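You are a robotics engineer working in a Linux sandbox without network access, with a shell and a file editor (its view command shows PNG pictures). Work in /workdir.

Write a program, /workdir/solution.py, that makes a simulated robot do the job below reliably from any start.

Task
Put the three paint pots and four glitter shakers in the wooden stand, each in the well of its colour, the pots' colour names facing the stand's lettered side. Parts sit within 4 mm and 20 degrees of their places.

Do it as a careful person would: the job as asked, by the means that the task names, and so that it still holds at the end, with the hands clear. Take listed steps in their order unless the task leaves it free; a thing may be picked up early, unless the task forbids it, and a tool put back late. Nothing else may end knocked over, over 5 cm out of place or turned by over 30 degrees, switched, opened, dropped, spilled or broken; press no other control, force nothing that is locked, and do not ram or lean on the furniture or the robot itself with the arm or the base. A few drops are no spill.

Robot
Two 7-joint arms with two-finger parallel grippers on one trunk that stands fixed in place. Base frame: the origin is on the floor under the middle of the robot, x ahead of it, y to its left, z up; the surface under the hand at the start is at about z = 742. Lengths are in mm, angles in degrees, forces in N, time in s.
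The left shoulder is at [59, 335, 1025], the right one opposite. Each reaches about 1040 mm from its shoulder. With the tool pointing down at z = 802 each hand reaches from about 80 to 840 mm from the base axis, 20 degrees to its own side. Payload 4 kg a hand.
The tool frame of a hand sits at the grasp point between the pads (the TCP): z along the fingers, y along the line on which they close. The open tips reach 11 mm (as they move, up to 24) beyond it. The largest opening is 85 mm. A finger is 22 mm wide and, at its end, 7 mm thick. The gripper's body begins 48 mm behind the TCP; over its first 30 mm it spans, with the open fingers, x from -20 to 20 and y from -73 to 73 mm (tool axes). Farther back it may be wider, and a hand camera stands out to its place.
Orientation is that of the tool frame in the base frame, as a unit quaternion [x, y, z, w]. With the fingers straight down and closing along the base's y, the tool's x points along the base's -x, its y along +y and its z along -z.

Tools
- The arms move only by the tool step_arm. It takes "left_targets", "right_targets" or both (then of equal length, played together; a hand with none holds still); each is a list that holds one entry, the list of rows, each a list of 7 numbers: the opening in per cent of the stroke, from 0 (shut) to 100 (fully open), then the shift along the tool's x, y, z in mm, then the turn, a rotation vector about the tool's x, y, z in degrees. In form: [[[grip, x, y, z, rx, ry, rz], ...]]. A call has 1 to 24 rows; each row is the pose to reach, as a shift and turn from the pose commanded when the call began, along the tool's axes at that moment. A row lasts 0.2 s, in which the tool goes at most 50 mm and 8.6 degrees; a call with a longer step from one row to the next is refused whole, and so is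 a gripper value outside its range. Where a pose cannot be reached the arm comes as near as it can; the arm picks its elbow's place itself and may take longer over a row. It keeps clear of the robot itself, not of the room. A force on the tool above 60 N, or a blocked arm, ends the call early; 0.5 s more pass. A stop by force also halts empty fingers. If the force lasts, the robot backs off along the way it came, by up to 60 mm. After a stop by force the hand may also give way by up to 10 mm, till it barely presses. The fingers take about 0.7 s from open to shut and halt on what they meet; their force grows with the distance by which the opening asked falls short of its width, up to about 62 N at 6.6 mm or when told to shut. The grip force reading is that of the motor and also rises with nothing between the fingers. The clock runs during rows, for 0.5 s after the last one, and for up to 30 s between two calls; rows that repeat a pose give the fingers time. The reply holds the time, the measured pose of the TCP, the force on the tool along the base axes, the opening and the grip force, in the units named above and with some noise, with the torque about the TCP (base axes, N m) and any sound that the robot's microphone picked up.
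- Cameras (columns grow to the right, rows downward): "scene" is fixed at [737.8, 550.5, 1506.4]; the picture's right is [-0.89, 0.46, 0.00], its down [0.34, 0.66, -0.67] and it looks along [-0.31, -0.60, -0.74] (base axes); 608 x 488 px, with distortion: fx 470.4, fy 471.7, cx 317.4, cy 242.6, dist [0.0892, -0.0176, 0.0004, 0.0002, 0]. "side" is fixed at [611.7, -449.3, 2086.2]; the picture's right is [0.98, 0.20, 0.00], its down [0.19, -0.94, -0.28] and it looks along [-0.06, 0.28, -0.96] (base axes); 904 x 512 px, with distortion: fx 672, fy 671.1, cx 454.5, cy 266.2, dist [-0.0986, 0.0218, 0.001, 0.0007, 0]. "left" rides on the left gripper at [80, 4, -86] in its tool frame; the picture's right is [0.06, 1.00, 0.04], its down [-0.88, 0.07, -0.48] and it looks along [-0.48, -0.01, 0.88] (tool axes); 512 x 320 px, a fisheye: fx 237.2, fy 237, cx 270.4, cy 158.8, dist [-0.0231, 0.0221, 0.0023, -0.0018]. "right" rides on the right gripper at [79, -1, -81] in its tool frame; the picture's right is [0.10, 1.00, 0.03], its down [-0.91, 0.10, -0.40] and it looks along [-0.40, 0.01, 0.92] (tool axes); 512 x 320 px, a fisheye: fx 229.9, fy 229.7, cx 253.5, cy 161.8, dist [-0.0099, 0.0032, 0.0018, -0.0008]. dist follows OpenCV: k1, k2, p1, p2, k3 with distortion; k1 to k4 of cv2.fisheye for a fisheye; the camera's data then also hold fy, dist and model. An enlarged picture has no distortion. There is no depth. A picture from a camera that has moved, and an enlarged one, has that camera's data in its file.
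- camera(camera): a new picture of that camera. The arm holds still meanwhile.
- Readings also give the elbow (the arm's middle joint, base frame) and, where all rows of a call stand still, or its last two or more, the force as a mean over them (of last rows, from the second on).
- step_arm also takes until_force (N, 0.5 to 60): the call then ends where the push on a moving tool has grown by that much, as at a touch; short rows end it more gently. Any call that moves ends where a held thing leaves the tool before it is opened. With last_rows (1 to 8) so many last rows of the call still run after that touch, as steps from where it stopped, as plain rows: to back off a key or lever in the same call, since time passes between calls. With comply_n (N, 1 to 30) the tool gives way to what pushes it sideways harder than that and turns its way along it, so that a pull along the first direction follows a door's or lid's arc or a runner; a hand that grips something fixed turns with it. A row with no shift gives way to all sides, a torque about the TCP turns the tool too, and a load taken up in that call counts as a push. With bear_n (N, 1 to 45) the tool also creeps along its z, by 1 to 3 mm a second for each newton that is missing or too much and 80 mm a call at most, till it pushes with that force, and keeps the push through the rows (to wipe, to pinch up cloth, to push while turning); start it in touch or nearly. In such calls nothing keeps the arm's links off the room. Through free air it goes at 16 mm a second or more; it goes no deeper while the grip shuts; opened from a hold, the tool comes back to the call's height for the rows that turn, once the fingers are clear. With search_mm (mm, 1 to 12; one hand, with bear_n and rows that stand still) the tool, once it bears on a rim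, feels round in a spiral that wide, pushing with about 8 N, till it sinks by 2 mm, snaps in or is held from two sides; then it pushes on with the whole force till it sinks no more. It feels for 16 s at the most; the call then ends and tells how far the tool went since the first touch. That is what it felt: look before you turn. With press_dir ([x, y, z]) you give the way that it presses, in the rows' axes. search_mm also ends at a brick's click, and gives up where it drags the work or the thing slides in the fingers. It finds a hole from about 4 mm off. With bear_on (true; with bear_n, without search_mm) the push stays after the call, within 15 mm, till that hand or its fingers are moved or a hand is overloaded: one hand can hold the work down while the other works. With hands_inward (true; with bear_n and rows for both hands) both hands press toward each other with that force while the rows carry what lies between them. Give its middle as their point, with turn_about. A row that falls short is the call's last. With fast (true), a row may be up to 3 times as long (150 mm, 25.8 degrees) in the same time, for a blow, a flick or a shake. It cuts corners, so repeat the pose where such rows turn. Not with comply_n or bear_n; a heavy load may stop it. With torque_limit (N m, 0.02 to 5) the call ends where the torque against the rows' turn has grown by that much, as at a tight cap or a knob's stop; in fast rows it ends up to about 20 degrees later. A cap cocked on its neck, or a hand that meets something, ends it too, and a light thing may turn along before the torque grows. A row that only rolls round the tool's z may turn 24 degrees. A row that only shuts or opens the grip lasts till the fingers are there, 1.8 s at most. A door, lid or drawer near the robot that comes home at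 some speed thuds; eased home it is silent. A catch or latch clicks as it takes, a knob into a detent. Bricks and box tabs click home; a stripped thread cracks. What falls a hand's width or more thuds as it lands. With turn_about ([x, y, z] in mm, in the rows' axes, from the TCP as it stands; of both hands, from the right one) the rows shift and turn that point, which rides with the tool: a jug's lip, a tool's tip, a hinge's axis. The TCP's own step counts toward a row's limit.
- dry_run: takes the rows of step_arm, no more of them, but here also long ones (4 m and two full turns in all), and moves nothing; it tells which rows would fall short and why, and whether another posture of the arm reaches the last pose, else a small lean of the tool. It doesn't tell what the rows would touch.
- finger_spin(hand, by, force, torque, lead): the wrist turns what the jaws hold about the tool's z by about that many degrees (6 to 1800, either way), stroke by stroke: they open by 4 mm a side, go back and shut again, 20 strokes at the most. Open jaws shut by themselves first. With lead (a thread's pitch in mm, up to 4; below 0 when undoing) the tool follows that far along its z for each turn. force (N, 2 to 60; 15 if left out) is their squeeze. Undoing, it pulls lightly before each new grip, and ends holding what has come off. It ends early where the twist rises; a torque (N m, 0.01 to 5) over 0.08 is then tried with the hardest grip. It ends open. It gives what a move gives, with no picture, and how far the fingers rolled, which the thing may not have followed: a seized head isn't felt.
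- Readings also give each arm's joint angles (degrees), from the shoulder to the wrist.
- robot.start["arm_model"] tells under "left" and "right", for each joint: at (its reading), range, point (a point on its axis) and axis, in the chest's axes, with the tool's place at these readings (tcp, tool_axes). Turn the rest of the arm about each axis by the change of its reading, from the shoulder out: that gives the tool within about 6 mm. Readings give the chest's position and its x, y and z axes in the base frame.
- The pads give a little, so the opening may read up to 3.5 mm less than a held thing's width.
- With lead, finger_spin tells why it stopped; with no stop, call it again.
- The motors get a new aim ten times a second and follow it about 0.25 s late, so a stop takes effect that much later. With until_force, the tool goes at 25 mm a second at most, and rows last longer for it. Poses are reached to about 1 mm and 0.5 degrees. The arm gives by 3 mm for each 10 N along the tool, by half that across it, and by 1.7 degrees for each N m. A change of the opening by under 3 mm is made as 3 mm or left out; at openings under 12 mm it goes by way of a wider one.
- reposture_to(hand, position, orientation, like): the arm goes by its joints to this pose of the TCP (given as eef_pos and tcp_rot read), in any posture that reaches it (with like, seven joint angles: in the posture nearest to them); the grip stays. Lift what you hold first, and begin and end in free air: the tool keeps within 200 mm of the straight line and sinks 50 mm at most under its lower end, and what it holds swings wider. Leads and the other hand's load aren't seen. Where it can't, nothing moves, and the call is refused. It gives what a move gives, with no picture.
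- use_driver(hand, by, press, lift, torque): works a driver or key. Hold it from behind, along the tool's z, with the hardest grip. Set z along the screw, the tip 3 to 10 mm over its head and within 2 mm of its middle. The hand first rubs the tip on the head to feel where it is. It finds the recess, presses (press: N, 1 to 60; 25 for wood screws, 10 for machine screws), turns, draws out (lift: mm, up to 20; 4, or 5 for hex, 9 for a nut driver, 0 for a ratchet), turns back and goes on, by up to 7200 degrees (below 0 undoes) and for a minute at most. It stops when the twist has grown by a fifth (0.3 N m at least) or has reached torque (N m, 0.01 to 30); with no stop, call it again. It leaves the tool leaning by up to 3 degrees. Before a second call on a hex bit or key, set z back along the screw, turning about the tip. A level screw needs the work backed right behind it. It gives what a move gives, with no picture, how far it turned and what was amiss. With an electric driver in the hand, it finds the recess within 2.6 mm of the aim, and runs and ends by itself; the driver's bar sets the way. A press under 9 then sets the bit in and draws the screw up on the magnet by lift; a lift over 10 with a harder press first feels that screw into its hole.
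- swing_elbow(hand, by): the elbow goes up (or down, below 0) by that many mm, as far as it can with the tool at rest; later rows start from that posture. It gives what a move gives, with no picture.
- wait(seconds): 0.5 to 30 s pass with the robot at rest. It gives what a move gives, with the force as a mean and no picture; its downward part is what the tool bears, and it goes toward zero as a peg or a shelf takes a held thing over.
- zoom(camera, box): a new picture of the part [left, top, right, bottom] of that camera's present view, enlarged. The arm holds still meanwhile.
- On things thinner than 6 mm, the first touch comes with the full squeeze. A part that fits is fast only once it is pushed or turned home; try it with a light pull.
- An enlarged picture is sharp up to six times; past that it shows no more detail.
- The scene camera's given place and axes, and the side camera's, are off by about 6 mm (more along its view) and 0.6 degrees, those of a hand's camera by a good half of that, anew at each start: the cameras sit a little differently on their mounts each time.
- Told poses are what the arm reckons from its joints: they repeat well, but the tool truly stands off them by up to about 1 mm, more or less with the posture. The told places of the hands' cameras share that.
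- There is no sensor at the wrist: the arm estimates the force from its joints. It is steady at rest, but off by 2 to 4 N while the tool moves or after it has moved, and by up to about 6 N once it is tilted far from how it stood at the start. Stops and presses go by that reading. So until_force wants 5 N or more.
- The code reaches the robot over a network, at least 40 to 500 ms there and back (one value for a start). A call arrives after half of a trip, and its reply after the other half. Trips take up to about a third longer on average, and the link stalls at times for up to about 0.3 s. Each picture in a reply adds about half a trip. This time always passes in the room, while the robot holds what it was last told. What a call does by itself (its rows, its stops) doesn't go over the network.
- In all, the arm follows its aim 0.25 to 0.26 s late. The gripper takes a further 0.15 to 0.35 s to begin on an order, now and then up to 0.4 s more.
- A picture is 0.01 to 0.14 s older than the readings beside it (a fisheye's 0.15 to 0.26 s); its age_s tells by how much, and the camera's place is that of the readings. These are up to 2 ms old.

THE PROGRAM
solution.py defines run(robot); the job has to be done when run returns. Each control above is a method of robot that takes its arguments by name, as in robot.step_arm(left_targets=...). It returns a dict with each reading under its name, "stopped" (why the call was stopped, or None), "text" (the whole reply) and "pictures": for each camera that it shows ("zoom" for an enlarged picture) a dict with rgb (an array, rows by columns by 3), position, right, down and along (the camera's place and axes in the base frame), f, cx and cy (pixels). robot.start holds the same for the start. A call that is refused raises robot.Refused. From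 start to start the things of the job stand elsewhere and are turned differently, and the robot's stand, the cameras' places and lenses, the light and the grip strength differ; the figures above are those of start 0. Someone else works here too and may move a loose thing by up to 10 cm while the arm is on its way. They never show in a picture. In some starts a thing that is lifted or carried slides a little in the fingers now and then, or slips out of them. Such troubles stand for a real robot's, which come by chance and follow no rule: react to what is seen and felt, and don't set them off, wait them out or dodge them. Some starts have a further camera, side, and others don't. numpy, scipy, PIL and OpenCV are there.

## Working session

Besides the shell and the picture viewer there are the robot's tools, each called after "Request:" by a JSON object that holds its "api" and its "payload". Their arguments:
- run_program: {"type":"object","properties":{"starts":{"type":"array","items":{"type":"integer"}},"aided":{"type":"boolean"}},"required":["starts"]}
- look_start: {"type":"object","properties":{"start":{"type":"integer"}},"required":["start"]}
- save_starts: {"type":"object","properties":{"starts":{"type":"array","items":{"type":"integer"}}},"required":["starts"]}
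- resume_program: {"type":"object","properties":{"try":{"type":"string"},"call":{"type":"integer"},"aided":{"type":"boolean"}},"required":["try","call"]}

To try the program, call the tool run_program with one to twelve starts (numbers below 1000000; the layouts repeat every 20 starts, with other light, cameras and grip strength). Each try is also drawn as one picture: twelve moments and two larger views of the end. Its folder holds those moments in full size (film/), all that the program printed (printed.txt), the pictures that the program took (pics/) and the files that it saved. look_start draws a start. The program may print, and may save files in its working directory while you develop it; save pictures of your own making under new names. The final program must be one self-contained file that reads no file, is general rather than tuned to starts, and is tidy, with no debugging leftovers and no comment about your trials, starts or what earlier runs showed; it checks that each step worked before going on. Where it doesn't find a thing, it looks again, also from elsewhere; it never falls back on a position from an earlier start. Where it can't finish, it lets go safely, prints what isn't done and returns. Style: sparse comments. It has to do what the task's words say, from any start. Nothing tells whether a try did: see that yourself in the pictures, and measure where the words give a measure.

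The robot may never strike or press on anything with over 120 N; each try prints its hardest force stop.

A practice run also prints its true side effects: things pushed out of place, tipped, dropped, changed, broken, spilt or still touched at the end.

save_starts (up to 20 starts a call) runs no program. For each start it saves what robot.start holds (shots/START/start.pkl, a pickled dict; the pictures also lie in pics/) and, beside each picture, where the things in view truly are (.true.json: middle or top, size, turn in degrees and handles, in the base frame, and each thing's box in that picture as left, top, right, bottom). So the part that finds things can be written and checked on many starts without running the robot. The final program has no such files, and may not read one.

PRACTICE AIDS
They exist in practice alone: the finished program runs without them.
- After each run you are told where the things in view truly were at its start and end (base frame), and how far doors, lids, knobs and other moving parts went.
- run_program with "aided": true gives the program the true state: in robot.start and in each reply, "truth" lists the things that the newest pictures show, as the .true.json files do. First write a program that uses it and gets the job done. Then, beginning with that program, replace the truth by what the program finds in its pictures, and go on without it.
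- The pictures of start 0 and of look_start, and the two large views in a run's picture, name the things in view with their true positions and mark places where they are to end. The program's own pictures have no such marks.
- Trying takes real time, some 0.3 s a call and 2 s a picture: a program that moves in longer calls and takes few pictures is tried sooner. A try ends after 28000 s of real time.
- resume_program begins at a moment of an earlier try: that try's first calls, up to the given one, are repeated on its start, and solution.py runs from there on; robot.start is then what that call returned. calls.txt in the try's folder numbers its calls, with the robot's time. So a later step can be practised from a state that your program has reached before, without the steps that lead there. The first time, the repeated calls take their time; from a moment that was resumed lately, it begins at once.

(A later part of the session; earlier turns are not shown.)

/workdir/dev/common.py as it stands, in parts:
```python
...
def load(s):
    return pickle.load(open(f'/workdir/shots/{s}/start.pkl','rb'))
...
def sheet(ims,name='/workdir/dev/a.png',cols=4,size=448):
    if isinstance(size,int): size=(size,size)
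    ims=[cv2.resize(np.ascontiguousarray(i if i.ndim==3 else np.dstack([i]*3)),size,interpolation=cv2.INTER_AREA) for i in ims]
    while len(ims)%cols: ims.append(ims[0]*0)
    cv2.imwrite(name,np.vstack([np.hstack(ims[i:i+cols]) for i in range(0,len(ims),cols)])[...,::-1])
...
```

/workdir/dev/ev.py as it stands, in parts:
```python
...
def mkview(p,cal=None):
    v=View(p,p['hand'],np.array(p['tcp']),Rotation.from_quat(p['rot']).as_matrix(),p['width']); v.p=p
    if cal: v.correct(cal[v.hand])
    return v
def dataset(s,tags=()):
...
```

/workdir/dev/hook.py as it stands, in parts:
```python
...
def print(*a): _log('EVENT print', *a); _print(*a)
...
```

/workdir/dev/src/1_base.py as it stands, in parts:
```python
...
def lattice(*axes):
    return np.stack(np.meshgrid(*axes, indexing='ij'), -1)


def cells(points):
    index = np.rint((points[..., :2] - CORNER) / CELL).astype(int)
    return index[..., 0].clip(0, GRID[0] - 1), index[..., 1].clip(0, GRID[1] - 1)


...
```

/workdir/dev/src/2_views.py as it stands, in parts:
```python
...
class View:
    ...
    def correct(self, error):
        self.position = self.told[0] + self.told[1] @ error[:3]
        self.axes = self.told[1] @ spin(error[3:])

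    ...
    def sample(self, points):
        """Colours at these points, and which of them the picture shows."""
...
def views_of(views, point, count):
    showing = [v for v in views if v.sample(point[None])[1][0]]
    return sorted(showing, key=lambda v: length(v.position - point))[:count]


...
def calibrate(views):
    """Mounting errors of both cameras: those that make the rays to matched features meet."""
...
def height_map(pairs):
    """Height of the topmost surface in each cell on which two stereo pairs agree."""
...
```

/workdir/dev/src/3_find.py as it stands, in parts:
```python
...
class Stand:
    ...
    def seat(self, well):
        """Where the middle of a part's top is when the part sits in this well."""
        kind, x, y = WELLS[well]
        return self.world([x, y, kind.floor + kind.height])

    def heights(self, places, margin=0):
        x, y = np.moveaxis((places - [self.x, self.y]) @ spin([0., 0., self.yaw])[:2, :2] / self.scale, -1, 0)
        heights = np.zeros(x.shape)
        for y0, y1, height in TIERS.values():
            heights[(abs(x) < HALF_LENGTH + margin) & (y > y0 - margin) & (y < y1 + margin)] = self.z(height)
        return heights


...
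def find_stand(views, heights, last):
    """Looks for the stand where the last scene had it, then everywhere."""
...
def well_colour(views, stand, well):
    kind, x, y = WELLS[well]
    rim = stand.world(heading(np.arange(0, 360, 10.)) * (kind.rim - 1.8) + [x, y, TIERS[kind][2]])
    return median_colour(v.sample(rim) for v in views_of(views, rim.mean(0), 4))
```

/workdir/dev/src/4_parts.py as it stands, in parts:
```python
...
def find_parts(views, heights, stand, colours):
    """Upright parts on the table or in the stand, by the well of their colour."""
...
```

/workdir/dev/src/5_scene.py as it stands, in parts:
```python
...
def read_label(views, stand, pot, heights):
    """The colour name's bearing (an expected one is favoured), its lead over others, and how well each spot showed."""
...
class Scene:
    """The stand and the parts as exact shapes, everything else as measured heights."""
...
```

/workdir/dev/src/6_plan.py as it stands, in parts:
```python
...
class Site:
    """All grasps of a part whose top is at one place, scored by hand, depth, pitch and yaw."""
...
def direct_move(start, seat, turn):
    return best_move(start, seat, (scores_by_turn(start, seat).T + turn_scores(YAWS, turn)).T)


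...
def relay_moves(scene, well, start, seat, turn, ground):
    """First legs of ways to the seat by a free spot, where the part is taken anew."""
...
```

Request:
{"api": "run_program", "payload": {"starts": [3203,4208,5209,6210,7211,8213,9214,10216,11217,12218,13212,14215]}}

```text
start 3203: the program ran to its end; ended at 504 s after 279 calls; force stops 0; side effects: none; picture: runs/012_start3203/film.png
truly, at the start (base frame, mm): paint stand middle [564.0, -121.0, 769.0], turned -87.0 degrees; pot of red paint middle [354.0, -307.0, 769.0], turned -107.0 degrees; pot of white paint middle [371.0, -437.0, 769.0], turned -167.0 degrees; pot of purple paint middle [618.0, 363.0, 769.0], turned 11.0 degrees; gold glitter shaker middle [494.0, -307.0, 783.0], turned -42.0 degrees; teal glitter shaker middle [548.0, -489.0, 783.0], turned 53.0 degrees; pink glitter shaker middle [571.0, 218.0, 783.0], turned 53.0 degrees; black glitter shaker middle [718.0, 236.0, 783.0], turned -167.0 degrees; bottle cap middle [538.0, -410.0, 861.0], turned -38.0 degrees; wooden stirring stick middle [548.0, 94.0, 819.0], turned 22.0 degrees; pot lid middle [354.0, -307.0, 791.0], turned -107.0 degrees; bottle cap middle [622.0, -353.0, 861.0], turned -69.0 degrees; pot lid middle [371.0, -437.0, 791.0], turned -167.0 degrees; bottle of yellow paint middle [538.0, -410.0, 805.0], turned -38.0 degrees; brush jar middle [562.0, 88.0, 802.0], turned 14.0 degrees; bottle cap middle [650.0, -282.0, 861.0], turned -142.0 degrees
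truly, at the end (base frame, mm): paint stand middle [564.0, -121.0, 769.0], turned -87.0 degrees; pot of red paint middle [532.0, -48.0, 777.0], turned -86.0 degrees; pot of white paint middle [537.0, -123.0, 777.0], turned -86.0 degrees; pot of purple paint middle [541.0, -197.0, 777.0], turned -85.0 degrees; gold glitter shaker middle [595.0, -35.0, 809.0], turned -43.0 degrees; teal glitter shaker middle [598.0, -91.0, 809.0], turned 52.0 degrees; pink glitter shaker middle [601.0, -146.0, 809.0], turned 98.0 degrees; black glitter shaker middle [605.0, -202.0, 809.0], turned -173.0 degrees; bottle cap middle [538.0, -410.0, 861.0], turned -38.0 degrees; bottle of yellow paint middle [538.0, -410.0, 805.0], turned -38.0 degrees; bottle cap middle [622.0, -353.0, 861.0], turned -69.0 degrees; turntable plate middle [600.0, -613.0, 793.0], turned to -0.0 degrees (shut 0.0, open 360.0); bottle cap middle [697.0, -383.0, 861.0], turned -70.0 degrees; bottle of orange paint middle [622.0, -353.0, 805.0], turned -69.0 degrees; bottle cap middle [650.0, -282.0, 861.0], turned -142.0 degrees; painting turntable middle [600.0, -613.0, 765.0], turned -54.0 degrees
truly, parts that move: turntable plate turns from 0 (shut) to 360 (open) degrees: -0 at the start, -0 to -0 on the way, -0 at the end

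start 4208: the program ran to its end; ended at 617 s after 339 calls; force stops 0; side effects: none; picture: runs/012_start4208/film.png
truly, at the start (base frame, mm): paint stand middle [652.0, -12.0, 768.0], turned -77.0 degrees; pot of red paint middle [628.0, -370.0, 768.0], turned 11.0 degrees; pot of white paint middle [456.0, -19.0, 768.0], turned 168.0 degrees; pot of purple paint middle [732.0, 350.0, 768.0], turned 79.0 degrees; teal glitter shaker middle [770.0, 250.0, 782.0], turned 164.0 degrees; gold glitter shaker middle [453.0, -250.0, 782.0], turned -86.0 degrees; pink glitter shaker middle [637.0, 271.0, 782.0], turned -82.0 degrees; black glitter shaker middle [501.0, -392.0, 782.0], turned -31.0 degrees; bottle cap middle [618.0, -286.0, 860.0], turned -109.0 degrees; bottle cap middle [720.0, -167.0, 860.0], turned -51.0 degrees; bottle cap middle [695.0, -247.0, 860.0], turned -108.0 degrees; pot lid middle [456.0, -19.0, 791.0], turned 168.0 degrees; bottle of yellow paint middle [618.0, -286.0, 805.0], turned -109.0 degrees; bottle of green paint middle [720.0, -167.0, 805.0], turned -51.0 degrees; bottle of orange paint middle [695.0, -247.0, 805.0], turned -108.0 degrees; mixing beaker middle [498.0, 346.0, 793.0], turned -35.0 degrees
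truly, at the end (base frame, mm): paint stand middle [652.0, -12.0, 768.0], turned -77.0 degrees; pot of red paint middle [609.0, 55.0, 776.0], turned -79.0 degrees; pot of white paint middle [625.0, -19.0, 776.0], turned -78.0 degrees; pot of purple paint middle [641.0, -91.0, 776.0], turned -75.0 degrees; teal glitter shaker middle [669.0, 77.0, 808.0], turned 134.0 degrees; gold glitter shaker middle [681.0, 22.0, 808.0], turned -92.0 degrees; pink glitter shaker middle [693.0, -33.0, 808.0], turned -82.0 degrees; black glitter shaker middle [704.0, -87.0, 808.0], turned -30.0 degrees; mixing beaker middle [498.0, 346.0, 793.0], turned -35.0 degrees; bottle cap middle [618.0, -286.0, 860.0], turned -109.0 degrees; bottle of yellow paint middle [618.0, -286.0, 805.0], turned -109.0 degrees; used-up paint tub middle [681.0, -620.0, 758.0], turned 22.0 degrees; bottle cap middle [695.0, -247.0, 860.0], turned -108.0 degrees; turntable plate middle [751.0, -441.0, 791.0], turned to -0.0 degrees (shut 0.0, open 360.0); painting turntable middle [751.0, -441.0, 764.0], turned -34.0 degrees; painting rag middle [731.0, 633.0, 745.0], its own corners [[649.0, 519.0, 744.0], [731.0, 645.0, 747.0], [819.0, 724.0, 745.0], [637.0, 708.0, 745.0]], 80% lying open
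truly, parts that move: turntable plate turns from 0 (shut) to 360 (open) degrees: -0 at the start, -0 to -0 on the way, -0 at the end

start 5209: the program did not end by itself; ended at 73 s after 60 calls; force stops 0; side effects: none; picture: runs/012_start5209/film.png
truly, at the start (base frame, mm): paint stand middle [574.0, -32.0, 766.0], turned -80.0 degrees; pot of red paint middle [454.0, -102.0, 766.0], turned 32.0 degrees; pot of white paint middle [620.0, 268.0, 766.0], turned -122.0 degrees; pot of purple paint middle [453.0, -362.0, 766.0], turned -162.0 degrees; teal glitter shaker middle [361.0, -249.0, 780.0], turned 34.0 degrees; gold glitter shaker middle [657.0, 414.0, 780.0], turned 167.0 degrees; pink glitter shaker middle [447.0, -426.0, 780.0], turned -94.0 degrees; black glitter shaker middle [698.0, 287.0, 780.0], turned 41.0 degrees; bottle cap middle [525.0, -239.0, 858.0], turned -112.0 degrees; bottle cap middle [517.0, -314.0, 858.0], turned -45.0 degrees; wooden stirring stick middle [689.0, 209.0, 814.0], turned -56.0 degrees; pot lid middle [620.0, 268.0, 788.0], turned -122.0 degrees; brush jar middle [686.0, 195.0, 798.0], turned -64.0 degrees; bottle cap middle [652.0, -209.0, 858.0], turned -138.0 degrees; bottle of orange paint middle [525.0, -239.0, 802.0], turned -112.0 degrees; bottle of yellow paint middle [517.0, -314.0, 802.0], turned -45.0 degrees
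truly, at the end (base frame, mm): paint stand middle [574.0, -32.0, 766.0], turned -80.0 degrees; pot of red paint middle [454.0, -102.0, 766.0], turned 32.0 degrees; pot of white paint middle [620.0, 268.0, 766.0], turned -122.0 degrees; pot of purple paint middle [453.0, -362.0, 766.0], turned -162.0 degrees; teal glitter shaker middle [361.0, -249.0, 780.0], turned 34.0 degrees; gold glitter shaker middle [657.0, 414.0, 780.0], turned 167.0 degrees; pink glitter shaker middle [447.0, -426.0, 780.0], turned -94.0 degrees; black glitter shaker middle [698.0, 287.0, 780.0], turned 41.0 degrees; mixing beaker middle [470.0, 498.0, 791.0], turned -118.0 degrees; bottle cap middle [517.0, -314.0, 858.0], turned -45.0 degrees; turntable plate middle [571.0, -492.0, 789.0], turned to -0.0 degrees (shut 0.0, open 360.0); pot lid middle [453.0, -362.0, 788.0], turned -162.0 degrees; bottle cap middle [666.0, -363.0, 858.0], turned -43.0 degrees; painting turntable middle [571.0, -492.0, 761.0], turned -55.0 degrees; bottle of yellow paint middle [517.0, -314.0, 802.0], turned -45.0 degrees; bottle cap middle [525.0, -239.0, 858.0], turned -112.0 degrees
truly, parts that move: turntable plate turns from 0 (shut) to 360 (open) degrees: -0 at the start, -0 to -0 on the way, -0 at the end

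start 6210: the program ran to its end; ended at 967 s after 658 calls; force stops 0; side effects: none; picture: runs/012_start6210/film.png
truly, at the start (base frame, mm): paint stand middle [480.0, 11.0, 758.0], turned -78.0 degrees; pot of red paint middle [509.0, 310.0, 758.0], turned 33.0 degrees; pot of white paint middle [542.0, 456.0, 758.0], turned 99.0 degrees; pot of purple paint middle [620.0, 350.0, 758.0], turned 74.0 degrees; pink glitter shaker middle [332.0, -324.0, 772.0], turned 108.0 degrees; teal glitter shaker middle [294.0, -134.0, 772.0], turned 72.0 degrees; gold glitter shaker middle [309.0, -52.0, 772.0], turned -57.0 degrees; black glitter shaker middle [280.0, -243.0, 772.0], turned -122.0 degrees; bottle cap middle [557.0, -139.0, 850.0], turned -139.0 degrees; bottle cap middle [457.0, -243.0, 850.0], turned -84.0 degrees; bottle cap middle [539.0, -304.0, 850.0], turned -31.0 degrees; bottle cap middle [609.0, -255.0, 850.0], turned -47.0 degrees; bottle of green paint middle [557.0, -139.0, 794.0], turned -139.0 degrees; bottle of orange paint middle [457.0, -243.0, 794.0], turned -84.0 degrees; bottle of yellow paint middle [539.0, -304.0, 794.0], turned -31.0 degrees; wooden stirring stick middle [492.0, 212.0, 806.0], turned 10.0 degrees
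truly, at the end (base frame, mm): paint stand middle [480.0, 11.0, 758.0], turned -78.0 degrees; pot of red paint middle [439.0, 79.0, 766.0], turned -79.0 degrees; pot of white paint middle [454.0, 6.0, 766.0], turned -87.0 degrees; pot of purple paint middle [469.0, -68.0, 766.0], turned -84.0 degrees; pink glitter shaker middle [498.0, 100.0, 798.0], turned 87.0 degrees; teal glitter shaker middle [509.0, 45.0, 798.0], turned 72.0 degrees; gold glitter shaker middle [279.0, 0.0, 749.0], turned -78.0 degrees; black glitter shaker middle [532.0, -64.0, 798.0], turned -93.0 degrees; mixing beaker middle [402.0, 514.0, 783.0], turned -61.0 degrees; turntable plate middle [515.0, -421.0, 783.0], turned to -0.0 degrees (shut 0.0, open 360.0); bottle cap middle [539.0, -304.0, 850.0], turned -31.0 degrees; painting turntable middle [515.0, -421.0, 754.0], turned -26.0 degrees; used-up paint tub middle [482.0, -595.0, 748.0], turned 18.0 degrees; bottle cap middle [457.0, -243.0, 850.0], turned -84.0 degrees; bottle of yellow paint middle [539.0, -304.0, 794.0], turned -31.0 degrees; bottle cap middle [609.0, -255.0, 850.0], turned -47.0 degrees
truly, parts that move: turntable plate turns from 0 (shut) to 360 (open) degrees: -0 at the start, -0 to -0 on the way, -0 at the end; ink pad lid turns from 0 (shut) to 180 (open) degrees: -0 at the start, -0 to -0 on the way, -0 at the end
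Looking again: a move was stopped: stopped in row 9 (left hand): the held thing left the tool; the commanded pose is now the measured one
Not done: the shaker for well 3 from the left of its row.

start 7211: the program ran to its end; ended at 458 s after 237 calls; force stops 0; side effects: none; picture: runs/012_start7211/film.png
truly, at the start (base frame, mm): paint stand middle [511.0, -38.0, 716.0], turned -99.0 degrees; pot of red paint middle [356.0, -262.0, 716.0], turned 113.0 degrees; pot of white paint middle [660.0, 272.0, 716.0], turned 67.0 degrees; pot of purple paint middle [390.0, 117.0, 716.0], turned 55.0 degrees; pink glitter shaker middle [366.0, -80.0, 729.0], turned 171.0 degrees; gold glitter shaker middle [576.0, 248.0, 729.0], turned 25.0 degrees; teal glitter shaker middle [440.0, -226.0, 729.0], turned 94.0 degrees; black glitter shaker middle [486.0, 413.0, 729.0], turned -85.0 degrees; bottle cap middle [586.0, -276.0, 803.0], turned -68.0 degrees; bottle cap middle [537.0, -331.0, 803.0], turned -84.0 degrees; bottle cap middle [616.0, -174.0, 803.0], turned -99.0 degrees; wooden stirring stick middle [587.0, 139.0, 768.0], turned 14.0 degrees; brush jar middle [600.0, 131.0, 751.0], turned 6.0 degrees; bottle cap middle [626.0, -363.0, 803.0], turned -32.0 degrees; bottle of orange paint middle [586.0, -276.0, 751.0], turned -68.0 degrees; pot lid middle [390.0, 117.0, 737.0], turned 55.0 degrees
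truly, at the end (base frame, mm): paint stand middle [511.0, -38.0, 716.0], turned -99.0 degrees; pot of red paint middle [497.0, 36.0, 724.0], turned -97.0 degrees; pot of white paint middle [486.0, -35.0, 724.0], turned -98.0 degrees; pot of purple paint middle [475.0, -104.0, 724.0], turned -101.0 degrees; pink glitter shaker middle [557.0, 34.0, 754.0], turned 147.0 degrees; gold glitter shaker middle [549.0, -17.0, 754.0], turned 25.0 degrees; teal glitter shaker middle [540.0, -70.0, 754.0], turned 93.0 degrees; black glitter shaker middle [531.0, -122.0, 754.0], turned -84.0 degrees; bottle cap middle [537.0, -331.0, 803.0], turned -84.0 degrees; bottle cap middle [626.0, -363.0, 803.0], turned -32.0 degrees; bottle cap middle [586.0, -276.0, 803.0], turned -68.0 degrees; turntable plate middle [631.0, -488.0, 739.0], turned to -0.0 degrees (shut 0.0, open 360.0); bottle of yellow paint middle [537.0, -331.0, 751.0], turned -84.0 degrees; bottle of blue paint middle [626.0, -363.0, 751.0], turned -32.0 degrees; used-up paint tub middle [571.0, -611.0, 706.0], turned 23.0 degrees; painting turntable middle [631.0, -488.0, 712.0], turned 3.0 degrees
truly, parts that move: turntable plate turns from 0 (shut) to 360 (open) degrees: -0 at the start, -0 to -0 on the way, -0 at the end

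start 8213: the program ran to its end; ended at 518 s after 307 calls; force stops 0; side effects: none; picture: runs/012_start8213/film.png
truly, at the start (base frame, mm): paint stand middle [469.0, -27.0, 764.0], turned -78.0 degrees; pot of red paint middle [532.0, 240.0, 764.0], turned 57.0 degrees; pot of white paint middle [373.0, -299.0, 764.0], turned 26.0 degrees; pot of purple paint middle [413.0, -407.0, 764.0], turned -99.0 degrees; gold glitter shaker middle [646.0, 278.0, 778.0], turned 178.0 degrees; pink glitter shaker middle [406.0, -509.0, 778.0], turned -169.0 degrees; teal glitter shaker middle [539.0, 430.0, 778.0], turned -101.0 degrees; black glitter shaker middle [404.0, -191.0, 778.0], turned 77.0 degrees; bottle cap middle [558.0, -183.0, 856.0], turned -127.0 degrees; bottle cap middle [464.0, -272.0, 856.0], turned -59.0 degrees; bottle cap middle [569.0, -298.0, 856.0], turned -127.0 degrees; bottle of green paint middle [558.0, -183.0, 800.0], turned -127.0 degrees; bottle of orange paint middle [464.0, -272.0, 800.0], turned -59.0 degrees; wooden stirring stick middle [550.0, 153.0, 814.0], turned 4.0 degrees; bottle cap middle [497.0, -373.0, 856.0], turned -51.0 degrees; pot lid middle [373.0, -299.0, 786.0], turned 26.0 degrees
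truly, at the end (base frame, mm): paint stand middle [469.0, -27.0, 764.0], turned -78.0 degrees; pot of red paint middle [426.0, 39.0, 772.0], turned -70.0 degrees; pot of white paint middle [443.0, -33.0, 772.0], turned -73.0 degrees; pot of purple paint middle [458.0, -107.0, 772.0], turned -81.0 degrees; gold glitter shaker middle [486.0, 62.0, 804.0], turned 177.0 degrees; pink glitter shaker middle [497.0, 8.0, 804.0], turned -167.0 degrees; teal glitter shaker middle [510.0, -48.0, 804.0], turned -97.0 degrees; black glitter shaker middle [522.0, -102.0, 804.0], turned 78.0 degrees; bottle cap middle [497.0, -373.0, 856.0], turned -51.0 degrees; turntable plate middle [547.0, -488.0, 784.0], turned to -0.0 degrees (shut 0.0, open 360.0); bottle of yellow paint middle [497.0, -373.0, 800.0], turned -51.0 degrees; bottle cap middle [569.0, -298.0, 856.0], turned -127.0 degrees; bottle cap middle [464.0, -272.0, 856.0], turned -59.0 degrees; painting turntable middle [547.0, -488.0, 758.0], turned 24.0 degrees; used-up paint tub middle [516.0, -611.0, 754.0], turned 57.0 degrees; bottle of blue paint middle [569.0, -298.0, 800.0], turned -127.0 degrees
truly, parts that move: turntable plate turns from 0 (shut) to 360 (open) degrees: -0 at the start, -0 to -0 on the way, -0 at the end
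Looking again: a move was stopped: stopped in row 11 (right hand): the held thing left the tool; the commanded pose is now the measured one

start 9214: the program ran to its end; ended at 431 s after 226 calls; force stops 0; side effects: none; picture: runs/012_start9214/film.png
truly, at the start (base frame, mm): paint stand middle [545.0, -84.0, 755.0], turned -80.0 degrees; pot of red paint middle [683.0, 278.0, 755.0], turned 15.0 degrees; pot of white paint middle [550.0, 417.0, 755.0], turned 87.0 degrees; pot of purple paint middle [419.0, -194.0, 755.0], turned -171.0 degrees; gold glitter shaker middle [522.0, 220.0, 769.0], turned 152.0 degrees; pink glitter shaker middle [445.0, -366.0, 769.0], turned 104.0 degrees; teal glitter shaker middle [453.0, -485.0, 769.0], turned 140.0 degrees; black glitter shaker middle [376.0, -252.0, 769.0], turned 138.0 degrees; bottle cap middle [632.0, -230.0, 847.0], turned -60.0 degrees; bottle cap middle [558.0, -305.0, 847.0], turned -71.0 degrees; pot lid middle [419.0, -194.0, 778.0], turned -171.0 degrees; bottle of green paint middle [632.0, -230.0, 792.0], turned -60.0 degrees; bottle of orange paint middle [558.0, -305.0, 792.0], turned -71.0 degrees; bottle cap middle [538.0, -397.0, 847.0], turned -134.0 degrees; bottle cap middle [645.0, -416.0, 847.0], turned -84.0 degrees; bottle of yellow paint middle [538.0, -397.0, 792.0], turned -134.0 degrees
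truly, at the end (base frame, mm): paint stand middle [545.0, -84.0, 755.0], turned -80.0 degrees; pot of red paint middle [505.0, -15.0, 763.0], turned -81.0 degrees; pot of white paint middle [519.0, -89.0, 763.0], turned -85.0 degrees; pot of purple paint middle [530.0, -164.0, 763.0], turned -76.0 degrees; gold glitter shaker middle [563.0, 5.0, 795.0], turned 152.0 degrees; pink glitter shaker middle [574.0, -51.0, 795.0], turned 85.0 degrees; teal glitter shaker middle [584.0, -105.0, 795.0], turned 140.0 degrees; black glitter shaker middle [595.0, -161.0, 795.0], turned 138.0 degrees; bottle cap middle [538.0, -397.0, 847.0], turned -134.0 degrees; bottle cap middle [645.0, -416.0, 847.0], turned -84.0 degrees; bottle cap middle [558.0, -305.0, 847.0], turned -71.0 degrees; bottle of yellow paint middle [538.0, -397.0, 792.0], turned -134.0 degrees; turntable plate middle [635.0, -571.0, 777.0], turned to 0.0 degrees (shut 0.0, open 360.0); bottle of blue paint middle [645.0, -416.0, 792.0], turned -84.0 degrees; bottle of orange paint middle [558.0, -305.0, 792.0], turned -71.0 degrees; painting turntable middle [635.0, -571.0, 750.0], turned 46.0 degrees
truly, parts that move: turntable plate turns from 0 (shut) to 360 (open) degrees: 0 at the start, 0 to 0 on the way, 0 at the end

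start 10216: the program ran to its end; ended at 480 s after 239 calls; force stops 0; side effects: none; picture: runs/012_start10216/film.png
truly, at the start (base frame, mm): paint stand middle [559.0, -68.0, 771.0], turned -81.0 degrees; pot of red paint middle [513.0, -473.0, 771.0], turned 65.0 degrees; pot of white paint middle [679.0, 352.0, 771.0], turned -13.0 degrees; pot of purple paint middle [739.0, 252.0, 771.0], turned -7.0 degrees; teal glitter shaker middle [509.0, -225.0, 786.0], turned -129.0 degrees; pink glitter shaker middle [433.0, -330.0, 786.0], turned -100.0 degrees; gold glitter shaker middle [620.0, 250.0, 786.0], turned 14.0 degrees; black glitter shaker middle [400.0, -125.0, 786.0], turned -63.0 degrees; wooden stirring stick middle [627.0, 176.0, 817.0], turned -18.0 degrees; brush jar middle [634.0, 163.0, 800.0], turned -27.0 degrees; pot lid middle [679.0, 352.0, 795.0], turned -13.0 degrees; bottle cap middle [566.0, -292.0, 861.0], turned -96.0 degrees; pot lid middle [739.0, 252.0, 795.0], turned -7.0 degrees; bottle cap middle [555.0, -366.0, 861.0], turned -74.0 degrees; bottle cap middle [663.0, -219.0, 861.0], turned -63.0 degrees; bottle of orange paint middle [566.0, -292.0, 806.0], turned -96.0 degrees
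truly, at the end (base frame, mm): paint stand middle [559.0, -68.0, 771.0], turned -81.0 degrees; pot of red paint middle [522.0, 1.0, 780.0], turned -80.0 degrees; pot of white paint middle [533.0, -72.0, 780.0], turned -79.0 degrees; pot of purple paint middle [544.0, -145.0, 780.0], turned -82.0 degrees; teal glitter shaker middle [581.0, 18.0, 814.0], turned -123.0 degrees; pink glitter shaker middle [589.0, -36.0, 814.0], turned -100.0 degrees; gold glitter shaker middle [597.0, -90.0, 814.0], turned 18.0 degrees; black glitter shaker middle [607.0, -144.0, 814.0], turned -62.0 degrees; bottle cap middle [555.0, -366.0, 861.0], turned -74.0 degrees; turntable plate middle [585.0, -559.0, 794.0], turned to -0.0 degrees (shut 0.0, open 360.0); mixing beaker middle [347.0, -545.0, 794.0], turned -97.0 degrees; bottle cap middle [566.0, -292.0, 861.0], turned -96.0 degrees; bottle cap middle [673.0, -390.0, 861.0], turned -65.0 degrees; bottle of yellow paint middle [555.0, -366.0, 806.0], turned -74.0 degrees; painting turntable middle [585.0, -559.0, 765.0], turned -18.0 degrees; bottle of orange paint middle [566.0, -292.0, 806.0], turned -96.0 degrees
truly, parts that move: turntable plate turns from 0 (shut) to 360 (open) degrees: -0 at the start, -0 to -0 on the way, -0 at the end

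start 11217: the program ran to its end; ended at 390 s after 226 calls; force stops 0; side effects: none; picture: runs/012_start11217/film.png
truly, at the start (base frame, mm): paint stand middle [518.0, -110.0, 756.0], turned -87.0 degrees; pot of red paint middle [557.0, 186.0, 756.0], turned -69.0 degrees; pot of white paint middle [676.0, 186.0, 756.0], turned -9.0 degrees; pot of purple paint middle [612.0, 328.0, 756.0], turned 59.0 degrees; teal glitter shaker middle [330.0, -347.0, 770.0], turned 95.0 degrees; pink glitter shaker middle [369.0, -183.0, 770.0], turned -94.0 degrees; gold glitter shaker middle [443.0, -274.0, 770.0], turned 90.0 degrees; black glitter shaker middle [349.0, -233.0, 770.0], turned 16.0 degrees; bottle cap middle [564.0, -355.0, 848.0], turned -48.0 degrees; bottle cap middle [474.0, -360.0, 848.0], turned -101.0 degrees; bottle cap middle [569.0, -274.0, 848.0], turned -142.0 degrees; bottle cap middle [513.0, -443.0, 848.0], turned -136.0 degrees; bottle of blue paint middle [564.0, -355.0, 792.0], turned -48.0 degrees; bottle of orange paint middle [474.0, -360.0, 792.0], turned -101.0 degrees; pot lid middle [557.0, 186.0, 778.0], turned -69.0 degrees; wooden stirring stick middle [624.0, 37.0, 806.0], turned 50.0 degrees
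truly, at the end (base frame, mm): paint stand middle [518.0, -110.0, 756.0], turned -87.0 degrees; pot of red paint middle [486.0, -36.0, 764.0], turned -88.0 degrees; pot of white paint middle [490.0, -110.0, 764.0], turned -87.0 degrees; pot of purple paint middle [495.0, -186.0, 764.0], turned -88.0 degrees; teal glitter shaker middle [549.0, -24.0, 796.0], turned 45.0 degrees; pink glitter shaker middle [552.0, -79.0, 796.0], turned -74.0 degrees; gold glitter shaker middle [554.0, -136.0, 796.0], turned 87.0 degrees; black glitter shaker middle [558.0, -191.0, 796.0], turned 16.0 degrees; bottle cap middle [513.0, -443.0, 848.0], turned -136.0 degrees; bottle cap middle [474.0, -360.0, 848.0], turned -101.0 degrees; bottle cap middle [564.0, -355.0, 848.0], turned -48.0 degrees; bottle of yellow paint middle [513.0, -443.0, 792.0], turned -136.0 degrees; bottle of orange paint middle [474.0, -360.0, 792.0], turned -101.0 degrees; bottle cap middle [569.0, -274.0, 848.0], turned -142.0 degrees; turntable plate middle [553.0, -644.0, 780.0], turned to -0.0 degrees (shut 0.0, open 360.0); bottle of blue paint middle [564.0, -355.0, 792.0], turned -48.0 degrees
truly, parts that move: turntable plate turns from 0 (shut) to 360 (open) degrees: -0 at the start, -0 to -0 on the way, -0 at the end

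start 12218: the program ran to its end; ended at 441 s after 229 calls; force stops 0; side effects: none; picture: runs/012_start12218/film.png
truly, at the start (base frame, mm): paint stand middle [600.0, 6.0, 764.0], turned -105.0 degrees; pot of red paint middle [588.0, 280.0, 764.0], turned -129.0 degrees; pot of white paint middle [607.0, 441.0, 764.0], turned -78.0 degrees; pot of purple paint middle [712.0, 338.0, 764.0], turned 12.0 degrees; teal glitter shaker middle [490.0, -295.0, 777.0], turned 87.0 degrees; gold glitter shaker middle [545.0, -125.0, 777.0], turned 106.0 degrees; pink glitter shaker middle [470.0, -233.0, 777.0], turned -122.0 degrees; black glitter shaker middle [467.0, -27.0, 777.0], turned -47.0 degrees; bottle cap middle [614.0, -240.0, 856.0], turned -54.0 degrees; bottle cap middle [643.0, -175.0, 856.0], turned -103.0 degrees; wooden stirring stick middle [669.0, 207.0, 816.0], turned 14.0 degrees; bottle cap middle [686.0, -235.0, 856.0], turned -60.0 degrees; bottle cap middle [661.0, -334.0, 856.0], turned -59.0 degrees; pot lid middle [588.0, 280.0, 785.0], turned -129.0 degrees; bottle of orange paint middle [614.0, -240.0, 801.0], turned -54.0 degrees; brush jar middle [682.0, 199.0, 799.0], turned 6.0 degrees
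truly, at the end (base frame, mm): paint stand middle [601.0, 6.0, 764.0], turned -105.0 degrees; pot of red paint middle [593.0, 80.0, 771.0], turned -108.0 degrees; pot of white paint middle [575.0, 12.0, 771.0], turned -106.0 degrees; pot of purple paint middle [557.0, -55.0, 771.0], turned -108.0 degrees; teal glitter shaker middle [654.0, 74.0, 802.0], turned 49.0 degrees; gold glitter shaker middle [640.0, 22.0, 802.0], turned 122.0 degrees; pink glitter shaker middle [624.0, -28.0, 802.0], turned -122.0 degrees; black glitter shaker middle [612.0, -78.0, 802.0], turned -47.0 degrees; bottle cap middle [661.0, -334.0, 856.0], turned -59.0 degrees; bottle cap middle [614.0, -240.0, 856.0], turned -54.0 degrees; bottle of yellow paint middle [661.0, -334.0, 801.0], turned -59.0 degrees; turntable plate middle [717.0, -499.0, 783.0], turned to -0.0 degrees (shut 0.0, open 360.0); used-up paint tub middle [670.0, -601.0, 755.0], turned 24.0 degrees; bottle cap middle [686.0, -235.0, 856.0], turned -60.0 degrees; painting turntable middle [717.0, -499.0, 758.0], turned -16.0 degrees; bottle of orange paint middle [614.0, -240.0, 801.0], turned -54.0 degrees
truly, parts that move: turntable plate turns from 0 (shut) to 360 (open) degrees: -0 at the start, -0 to -0 on the way, -0 at the end

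start 13212: the program ran to its end; ended at 494 s after 267 calls; force stops 0; side effects: none; picture: runs/012_start13212/film.png
truly, at the start (base frame, mm): paint stand middle [609.0, -122.0, 719.0], turned -86.0 degrees; pot of red paint middle [436.0, -384.0, 719.0], turned -170.0 degrees; pot of white paint middle [467.0, -117.0, 719.0], turned -6.0 degrees; pot of purple paint middle [691.0, 156.0, 719.0], turned 117.0 degrees; pink glitter shaker middle [611.0, 250.0, 732.0], turned 52.0 degrees; gold glitter shaker middle [439.0, -60.0, 732.0], turned -95.0 degrees; teal glitter shaker middle [464.0, -203.0, 732.0], turned -32.0 degrees; black glitter shaker middle [576.0, 151.0, 732.0], turned -147.0 degrees; bottle cap middle [588.0, -345.0, 805.0], turned -84.0 degrees; bottle cap middle [657.0, -272.0, 805.0], turned -99.0 degrees; pot lid middle [467.0, -117.0, 740.0], turned -6.0 degrees; wooden stirring stick middle [615.0, 89.0, 759.0], turned 25.0 degrees; bottle cap middle [575.0, -416.0, 805.0], turned -73.0 degrees; bottle of orange paint middle [588.0, -345.0, 753.0], turned -84.0 degrees; bottle of green paint middle [657.0, -272.0, 753.0], turned -99.0 degrees; brush jar middle [627.0, 85.0, 745.0], turned 17.0 degrees
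truly, at the end (base frame, mm): paint stand middle [609.0, -122.0, 719.0], turned -86.0 degrees; pot of red paint middle [578.0, -55.0, 727.0], turned -82.0 degrees; pot of white paint middle [583.0, -123.0, 727.0], turned -92.0 degrees; pot of purple paint middle [586.0, -194.0, 727.0], turned -84.0 degrees; pink glitter shaker middle [636.0, -43.0, 756.0], turned 52.0 degrees; gold glitter shaker middle [639.0, -94.0, 756.0], turned -96.0 degrees; teal glitter shaker middle [642.0, -147.0, 756.0], turned 31.0 degrees; black glitter shaker middle [646.0, -197.0, 756.0], turned -39.0 degrees; bottle cap middle [575.0, -416.0, 805.0], turned -73.0 degrees; bottle cap middle [588.0, -345.0, 805.0], turned -84.0 degrees; mixing beaker middle [411.0, -543.0, 742.0], turned -154.0 degrees; bottle of yellow paint middle [575.0, -416.0, 753.0], turned -73.0 degrees; bottle cap middle [692.0, -365.0, 805.0], turned -120.0 degrees; bottle of orange paint middle [588.0, -345.0, 753.0], turned -84.0 degrees; bottle cap middle [657.0, -272.0, 805.0], turned -99.0 degrees; turntable plate middle [681.0, -573.0, 740.0], turned to 0.0 degrees (shut 0.0, open 360.0)
truly, parts that move: turntable plate turns from 0 (shut) to 360 (open) degrees: 0 at the start, 0 to 0 on the way, 0 at the end

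start 14215: the program ran to its end; ended at 592 s after 257 calls; force stops 0; side effects: none; picture: runs/012_start14215/film.png
truly, at the start (base frame, mm): paint stand middle [646.0, -76.0, 768.0], turned -95.0 degrees; pot of red paint middle [695.0, 273.0, 768.0], turned -175.0 degrees; pot of white paint middle [797.0, 267.0, 768.0], turned 39.0 degrees; pot of purple paint middle [692.0, 396.0, 768.0], turned 47.0 degrees; gold glitter shaker middle [553.0, -303.0, 782.0], turned 21.0 degrees; teal glitter shaker middle [512.0, 11.0, 782.0], turned -98.0 degrees; pink glitter shaker middle [519.0, -401.0, 782.0], turned -46.0 degrees; black glitter shaker middle [617.0, -297.0, 782.0], turned -88.0 degrees; bottle cap middle [677.0, -313.0, 860.0], turned -88.0 degrees; bottle cap middle [661.0, -236.0, 860.0], turned -120.0 degrees; bottle cap middle [674.0, -422.0, 860.0], turned -113.0 degrees; wooden stirring stick middle [683.0, 112.0, 815.0], turned 11.0 degrees; brush jar middle [695.0, 104.0, 799.0], turned 3.0 degrees; bottle of orange paint middle [677.0, -313.0, 805.0], turned -88.0 degrees; bottle of green paint middle [661.0, -236.0, 805.0], turned -120.0 degrees; bottle of yellow paint middle [674.0, -422.0, 805.0], turned -113.0 degrees
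truly, at the end (base frame, mm): paint stand middle [646.0, -76.0, 768.0], turned -95.0 degrees; pot of red paint middle [624.0, 0.0, 776.0], turned -94.0 degrees; pot of white paint middle [618.0, -74.0, 776.0], turned -93.0 degrees; pot of purple paint middle [612.0, -148.0, 776.0], turned -97.0 degrees; gold glitter shaker middle [689.0, 4.0, 808.0], turned 41.0 degrees; teal glitter shaker middle [683.0, -52.0, 808.0], turned -98.0 degrees; pink glitter shaker middle [679.0, -107.0, 808.0], turned -45.0 degrees; black glitter shaker middle [674.0, -162.0, 808.0], turned -31.0 degrees; bottle cap middle [674.0, -422.0, 860.0], turned -113.0 degrees; bottle cap middle [677.0, -313.0, 860.0], turned -88.0 degrees; bottle of yellow paint middle [674.0, -422.0, 805.0], turned -113.0 degrees; bottle cap middle [757.0, -412.0, 860.0], turned -31.0 degrees; turntable plate middle [706.0, -546.0, 791.0], turned to -0.0 degrees (shut 0.0, open 360.0); bottle cap middle [661.0, -236.0, 860.0], turned -120.0 degrees; bottle of orange paint middle [677.0, -313.0, 805.0], turned -88.0 degrees; painting turntable middle [706.0, -546.0, 763.0], turned -44.0 degrees
truly, parts that move: turntable plate turns from 0 (shut) to 360 (open) degrees: -0 at the start, -0 to -0 on the way, -0 at the end
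```

```bash
cd /workdir; ls runs/012_start5209; cat runs/012_start5209/printed.txt | tail -5 | cut -c1-400; tail -3 runs/012_start5209/calls.txt | cut -c1-200; ls runs/012_start5209/pics | wc -l; for s in 6210 8213; do grep -B7 "EVENT print Look" runs/012_start$s/log.txt | sed -E 's/\] \[[ 0-9-]+\] \[/] [/' | cut -c1-330; done; grep -A9 "EVENT print Look" runs/012_start8213/log.txt | cut -c1-80; grep EVENT runs/012_*/log.txt | grep -v "6210\|8213" | cut -c1-250
```

```text
calls.txt
film
film.png
pics
printed.txt
solution.py
58 59.1 s zoom
59 68.9 s step_arm
60 73.1 s step_arm
80
  SPOT take 79 [309.7 -51.9 812. ] 0.95 None None
    <genexpr> l 6 [ 309.6  -51.6  802.7 -267.    -0.1] [ 0.6 -0.2  2.8] 48.00 339.00 
    grip l 2 [ 309.6  -51.6  802.8 -267.    -0.1] [ 0.6 -0.2  3. ] 32.00 340.60 
  TOOK [ 0.3 -0.  -9.3]
    move l 9 [ 309.3  -51.4  939.3 -267.    -0.1] [0.5 0.2 0.3] 0.00 343.30 stopped in row 9 (left hand): the held thing left the tool; the commanded pose is now the measured one
EVENT time_s: 343.3 | left joints allow a turn about the tool's z of: [200.0, -240.0] | heard: thud | stopped in row 9 (left hand): the held thing left the tool; the commanded pose is now the measured one
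    grip l 2 [ 309.3  -51.3  939.3 -267.    -0.1] [0.5 0.2 0.2] 38.00 344.90 
EVENT print Looking again: a move was stopped: stopped in row 9 (left hand): the held thing left the tool; the commanded pose is now the measured one
    move r 1 [ 405.5 -509.6  862.1 -266.9    0. ] [ 1.8 -0.5  0.4] 48.40 283.70 
    <genexpr> r 6 [ 404.9 -509.1  806.8 -266.9    0. ] [ 2.1 -0.2  1.9] 48.40 286.50 
    grip r 2 [ 405.  -509.1  807.  -266.9    0. ] [ 2.1 -0.3  2.3] 31.90 288.40 
  TOOK [-0.  -0.  -9.7]
    move r 11 [ 404.8 -508.9  970.  -266.9    0.1] [ 1.6 -0.6  0.7] 0.00 291.00 stopped in row 11 (right hand): the held thing left the tool; the commanded pose is now the measured one
EVENT time_s: 291.0 | right joints allow a turn about the tool's z of: [180.0, -300.0] | heard: thud | stopped in row 11 (right hand): the held thing left the tool; the commanded pose is now the measured one
    grip r 2 [ 404.8 -509.   969.7 -266.9    0. ] [1.9 0.5 0.1] 38.00 292.60 
EVENT print Looking again: a move was stopped: stopped in row 11 (right hand): the held thing left the tool; the commanded pose is now the measured one
EVENT print Looking again: a move was stopped: stopped in row 11 (right hand): t
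    move r 2 [ 404.3 -508.6 1000.5 -266.9   -0.1] [-18  13  12 100  -3  67 -56] 
    move r 24 [ 469.2 -499.7 1058.7 -102.3    0.1] [-33  19 -15  81   5  80  96]
    move r 1 [ 470.4 -500.4 1059.8 -100.     0.1] [-33  20 -15  81   5  80  98] 
    move l 1 [ 469.4  500.4 1060.2 -259.8   -0.2] [-31  19 -11  81   4  80  99] 
    move l 12 [ 388.6  162.6 1057.5   69.9    0. ] [  2  11 -30  94   6  77  77]
    move r 12 [ 379.5 -498.2 1046.3  -75.2   -8. ] [-47  13 -18  93  -1  80 134]
    move l 2 [ 417.8  191.  1056.7   70.    -0.1] [ -2  13 -28  92   6  77  83] 
    move r 2 [ 407.5 -471.1 1046.8  -74.8   -8.1] [-42  15 -20  91  -1  80 128] 
    move l 8 [ 393.8  329.4 1039.9   50.1  -14. ] [-28  13 -24  95  -5  82 135] 
```

```bash
cd /workdir; dmesg 2>/dev/null | tail -5 | cut -c1-250; free -m | head -2; ls -l --time-style=full-iso runs/012_*/calls.txt | awk '{print $7,$9}' | cut -c1-8,19-; cat runs/012_start5209/pics/$(ls runs/012_start5209/pics | grep zoom.json | head -1) | tr -d ' \n' | cut -c1-500; echo; head -8 runs/012_start5209/calls.txt; grep -c . runs/012_start9214/calls.txt; sed -n 57,66p runs/012_start9214/calls.txt
```

```text
               total        used        free      shared  buff/cache   available
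Mem:            3983         345        3630          13         232        3638
00:00:00 runs/012_start10216/calls.txt
00:00:00 runs/012_start11217/calls.txt
00:00:00 runs/012_start12218/calls.txt
00:00:00 runs/012_start13212/calls.txt
00:00:00 runs/012_start14215/calls.txt
00:00:00 runs/012_start3203/calls.txt
00:00:00 runs/012_start4208/calls.txt
00:00:00 runs/012_start5209/calls.txt
00:00:00 runs/012_start6210/calls.txt
00:00:00 runs/012_start7211/calls.txt
00:00:00 runs/012_start8213/calls.txt
00:00:00 runs/012_start9214/calls.txt
{"position":[374.5,73.4,1142.2],"right":[-0.9168,0.3904,0.0837],"down":[0.3881,0.8221,0.4166],"along":[0.0939,0.4145,-0.9052],"f":286.2,"cx":283.9,"cy":368.3,"age_s":0.185}

1 3.9 s step_arm
2 7.7 s step_arm
3 10.0 s reposture_to
4 13.1 s step_arm
5 13.3 s zoom
6 13.6 s zoom
7 14.8 s step_arm
8 14.9 s zoom
226
57 59.8 s zoom
58 70.8 s step_arm
59 75.0 s step_arm
60 99.5 s step_arm
61 99.7 s zoom
62 100.7 s step_arm
63 105.9 s step_arm
64 106.3 s zoom
65 109.4 s step_arm
66 111.3 s step_arm
```

```bash
cd /workdir/dev; cat > t9.py <<'E'
from ev import *
import resource
def mem(t): print(t,resource.getrusage(resource.RUSAGE_SELF).ru_maxrss//1024,'MB',round(time.time()-t0,1),flush=True)
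t0=time.time()
ref=pickle.load(open('../runs/012_start9214/d.pkl','rb'))['pics'][:36]
V=[]
for f,r in zip(sorted(glob.glob('../runs/012_start5209/pics/*_zoom.png')),ref):
    p=dict(r); p.update(json.load(open(f[:-3]+'json'))); p['rgb']=cv2.imread(f)[...,::-1].copy(); V.append(mkview(p))
mem('views'); cal=calibrate(V); mem('cal'); print(cal)
for v in V: v.correct(cal[v.hand])
H=height_map([(V[i],V[i+2]) for i in range(36) if i%4<2]); mem('hm')
st=find_stand(V,H,None); mem('stand'); print(st); col=[well_colour(V,st,w) for w in range(7)]; P=find_parts(V,H,st,col); mem('parts')
sc=Scene(V,H,st,P); print({w:p.top for w,p in P.items()})
print(read_label(views_of(V,P[0].top,16),st,P[0],sc.heights())[:2]); mem('label')
a,b=Site(sc,0,P[0].top),Site(sc,0,st.seat(0)); print(direct_move(a,b,-112)); mem('site')
list(relay_moves(sc,0,a,b,-112,[p.top[:2] for p in P.values()])); mem('relay')
E
python3 t9.py
```

```text
views 249 MB 0.5
cal 321 MB 4.8
{'left': array([ 3.37,  0.69, -3.25,  0.18,  0.25,  0.27]), 'right': array([ 0.46, -1.28, -5.02,  0.13,  0.43,  0.12])}
hm 577 MB 9.3
stand 577 MB 21.1
Stand(x=np.float64(574.149853645666), y=np.float64(-31.69057826275231), yaw=np.float64(280.42086306406367), scale=np.float64(0.9996989842988498), top=np.float64(790.4672910577327), stretch=np.float64(0.9920098406856964))
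parts 577 MB 28.5
{0: array([ 453.81, -101.06,  793.44]), 1: array([619.82, 268.67, 793.44]), 2: array([ 453.67, -362.39,  793.44]), 3: array([ 361.09, -248.65,  818.24]), 4: array([656.31, 414.8 , 818.24]), 5: array([ 446.89, -425.35,  818.24]), 6: array([697.52, 287.94, 818.24])}
(np.float64(302.0), np.float64(0.4253937091974076))
label 577 MB 28.9
Move(hand='right', pick=array([ 453.81, -101.06,  781.64,  300.  ,    0.  ]), place=array([533.06,  36.99, 789.57, 189.  ,   0.  ]), goal=array([533.06,  36.99, 801.38]), room=np.float64(26.8782958984375), score=np.float64(-3.8311258082984203))
site 577 MB 29.5
relay 577 MB 31.3
```

```bash
cd /workdir/dev; cat > t10.py <<'E'
from ev import *
D,V,cal,H,T=dataset(6210)
S=[p for p in D['pics'] if p['tag']=='survey'][36:72]; V=[mkview(p,cal) for p in S]
H=height_map([(V[i],V[i+2]) for i in range(36) if i%4<2])
c0=np.array([279,0,749.]); c=cells(c0); sl=np.s_[c[0]-60:c[0]+60,c[1]-60:c[1]+60]
ims=[cv2.applyColorMap(np.uint8(((H[sl]-713)/100*255).clip(0,255))[::-1,::-1].copy(),cv2.COLORMAP_JET)[...,::-1]]
vs=views_of(V,c0,12); print(len(vs))
ims.append(vs[0].rgb)
for v in vs[::2]:
    ims.append(np.uint8((v.sample(c0+lattice(np.arange(80,-80,-.5),np.arange(80,-80,-.5),[0.])[:,:,0])[0]/16)**2))
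sheet(ims,cols=4,size=360)
E
python3 t10.py
```

```text
12
```

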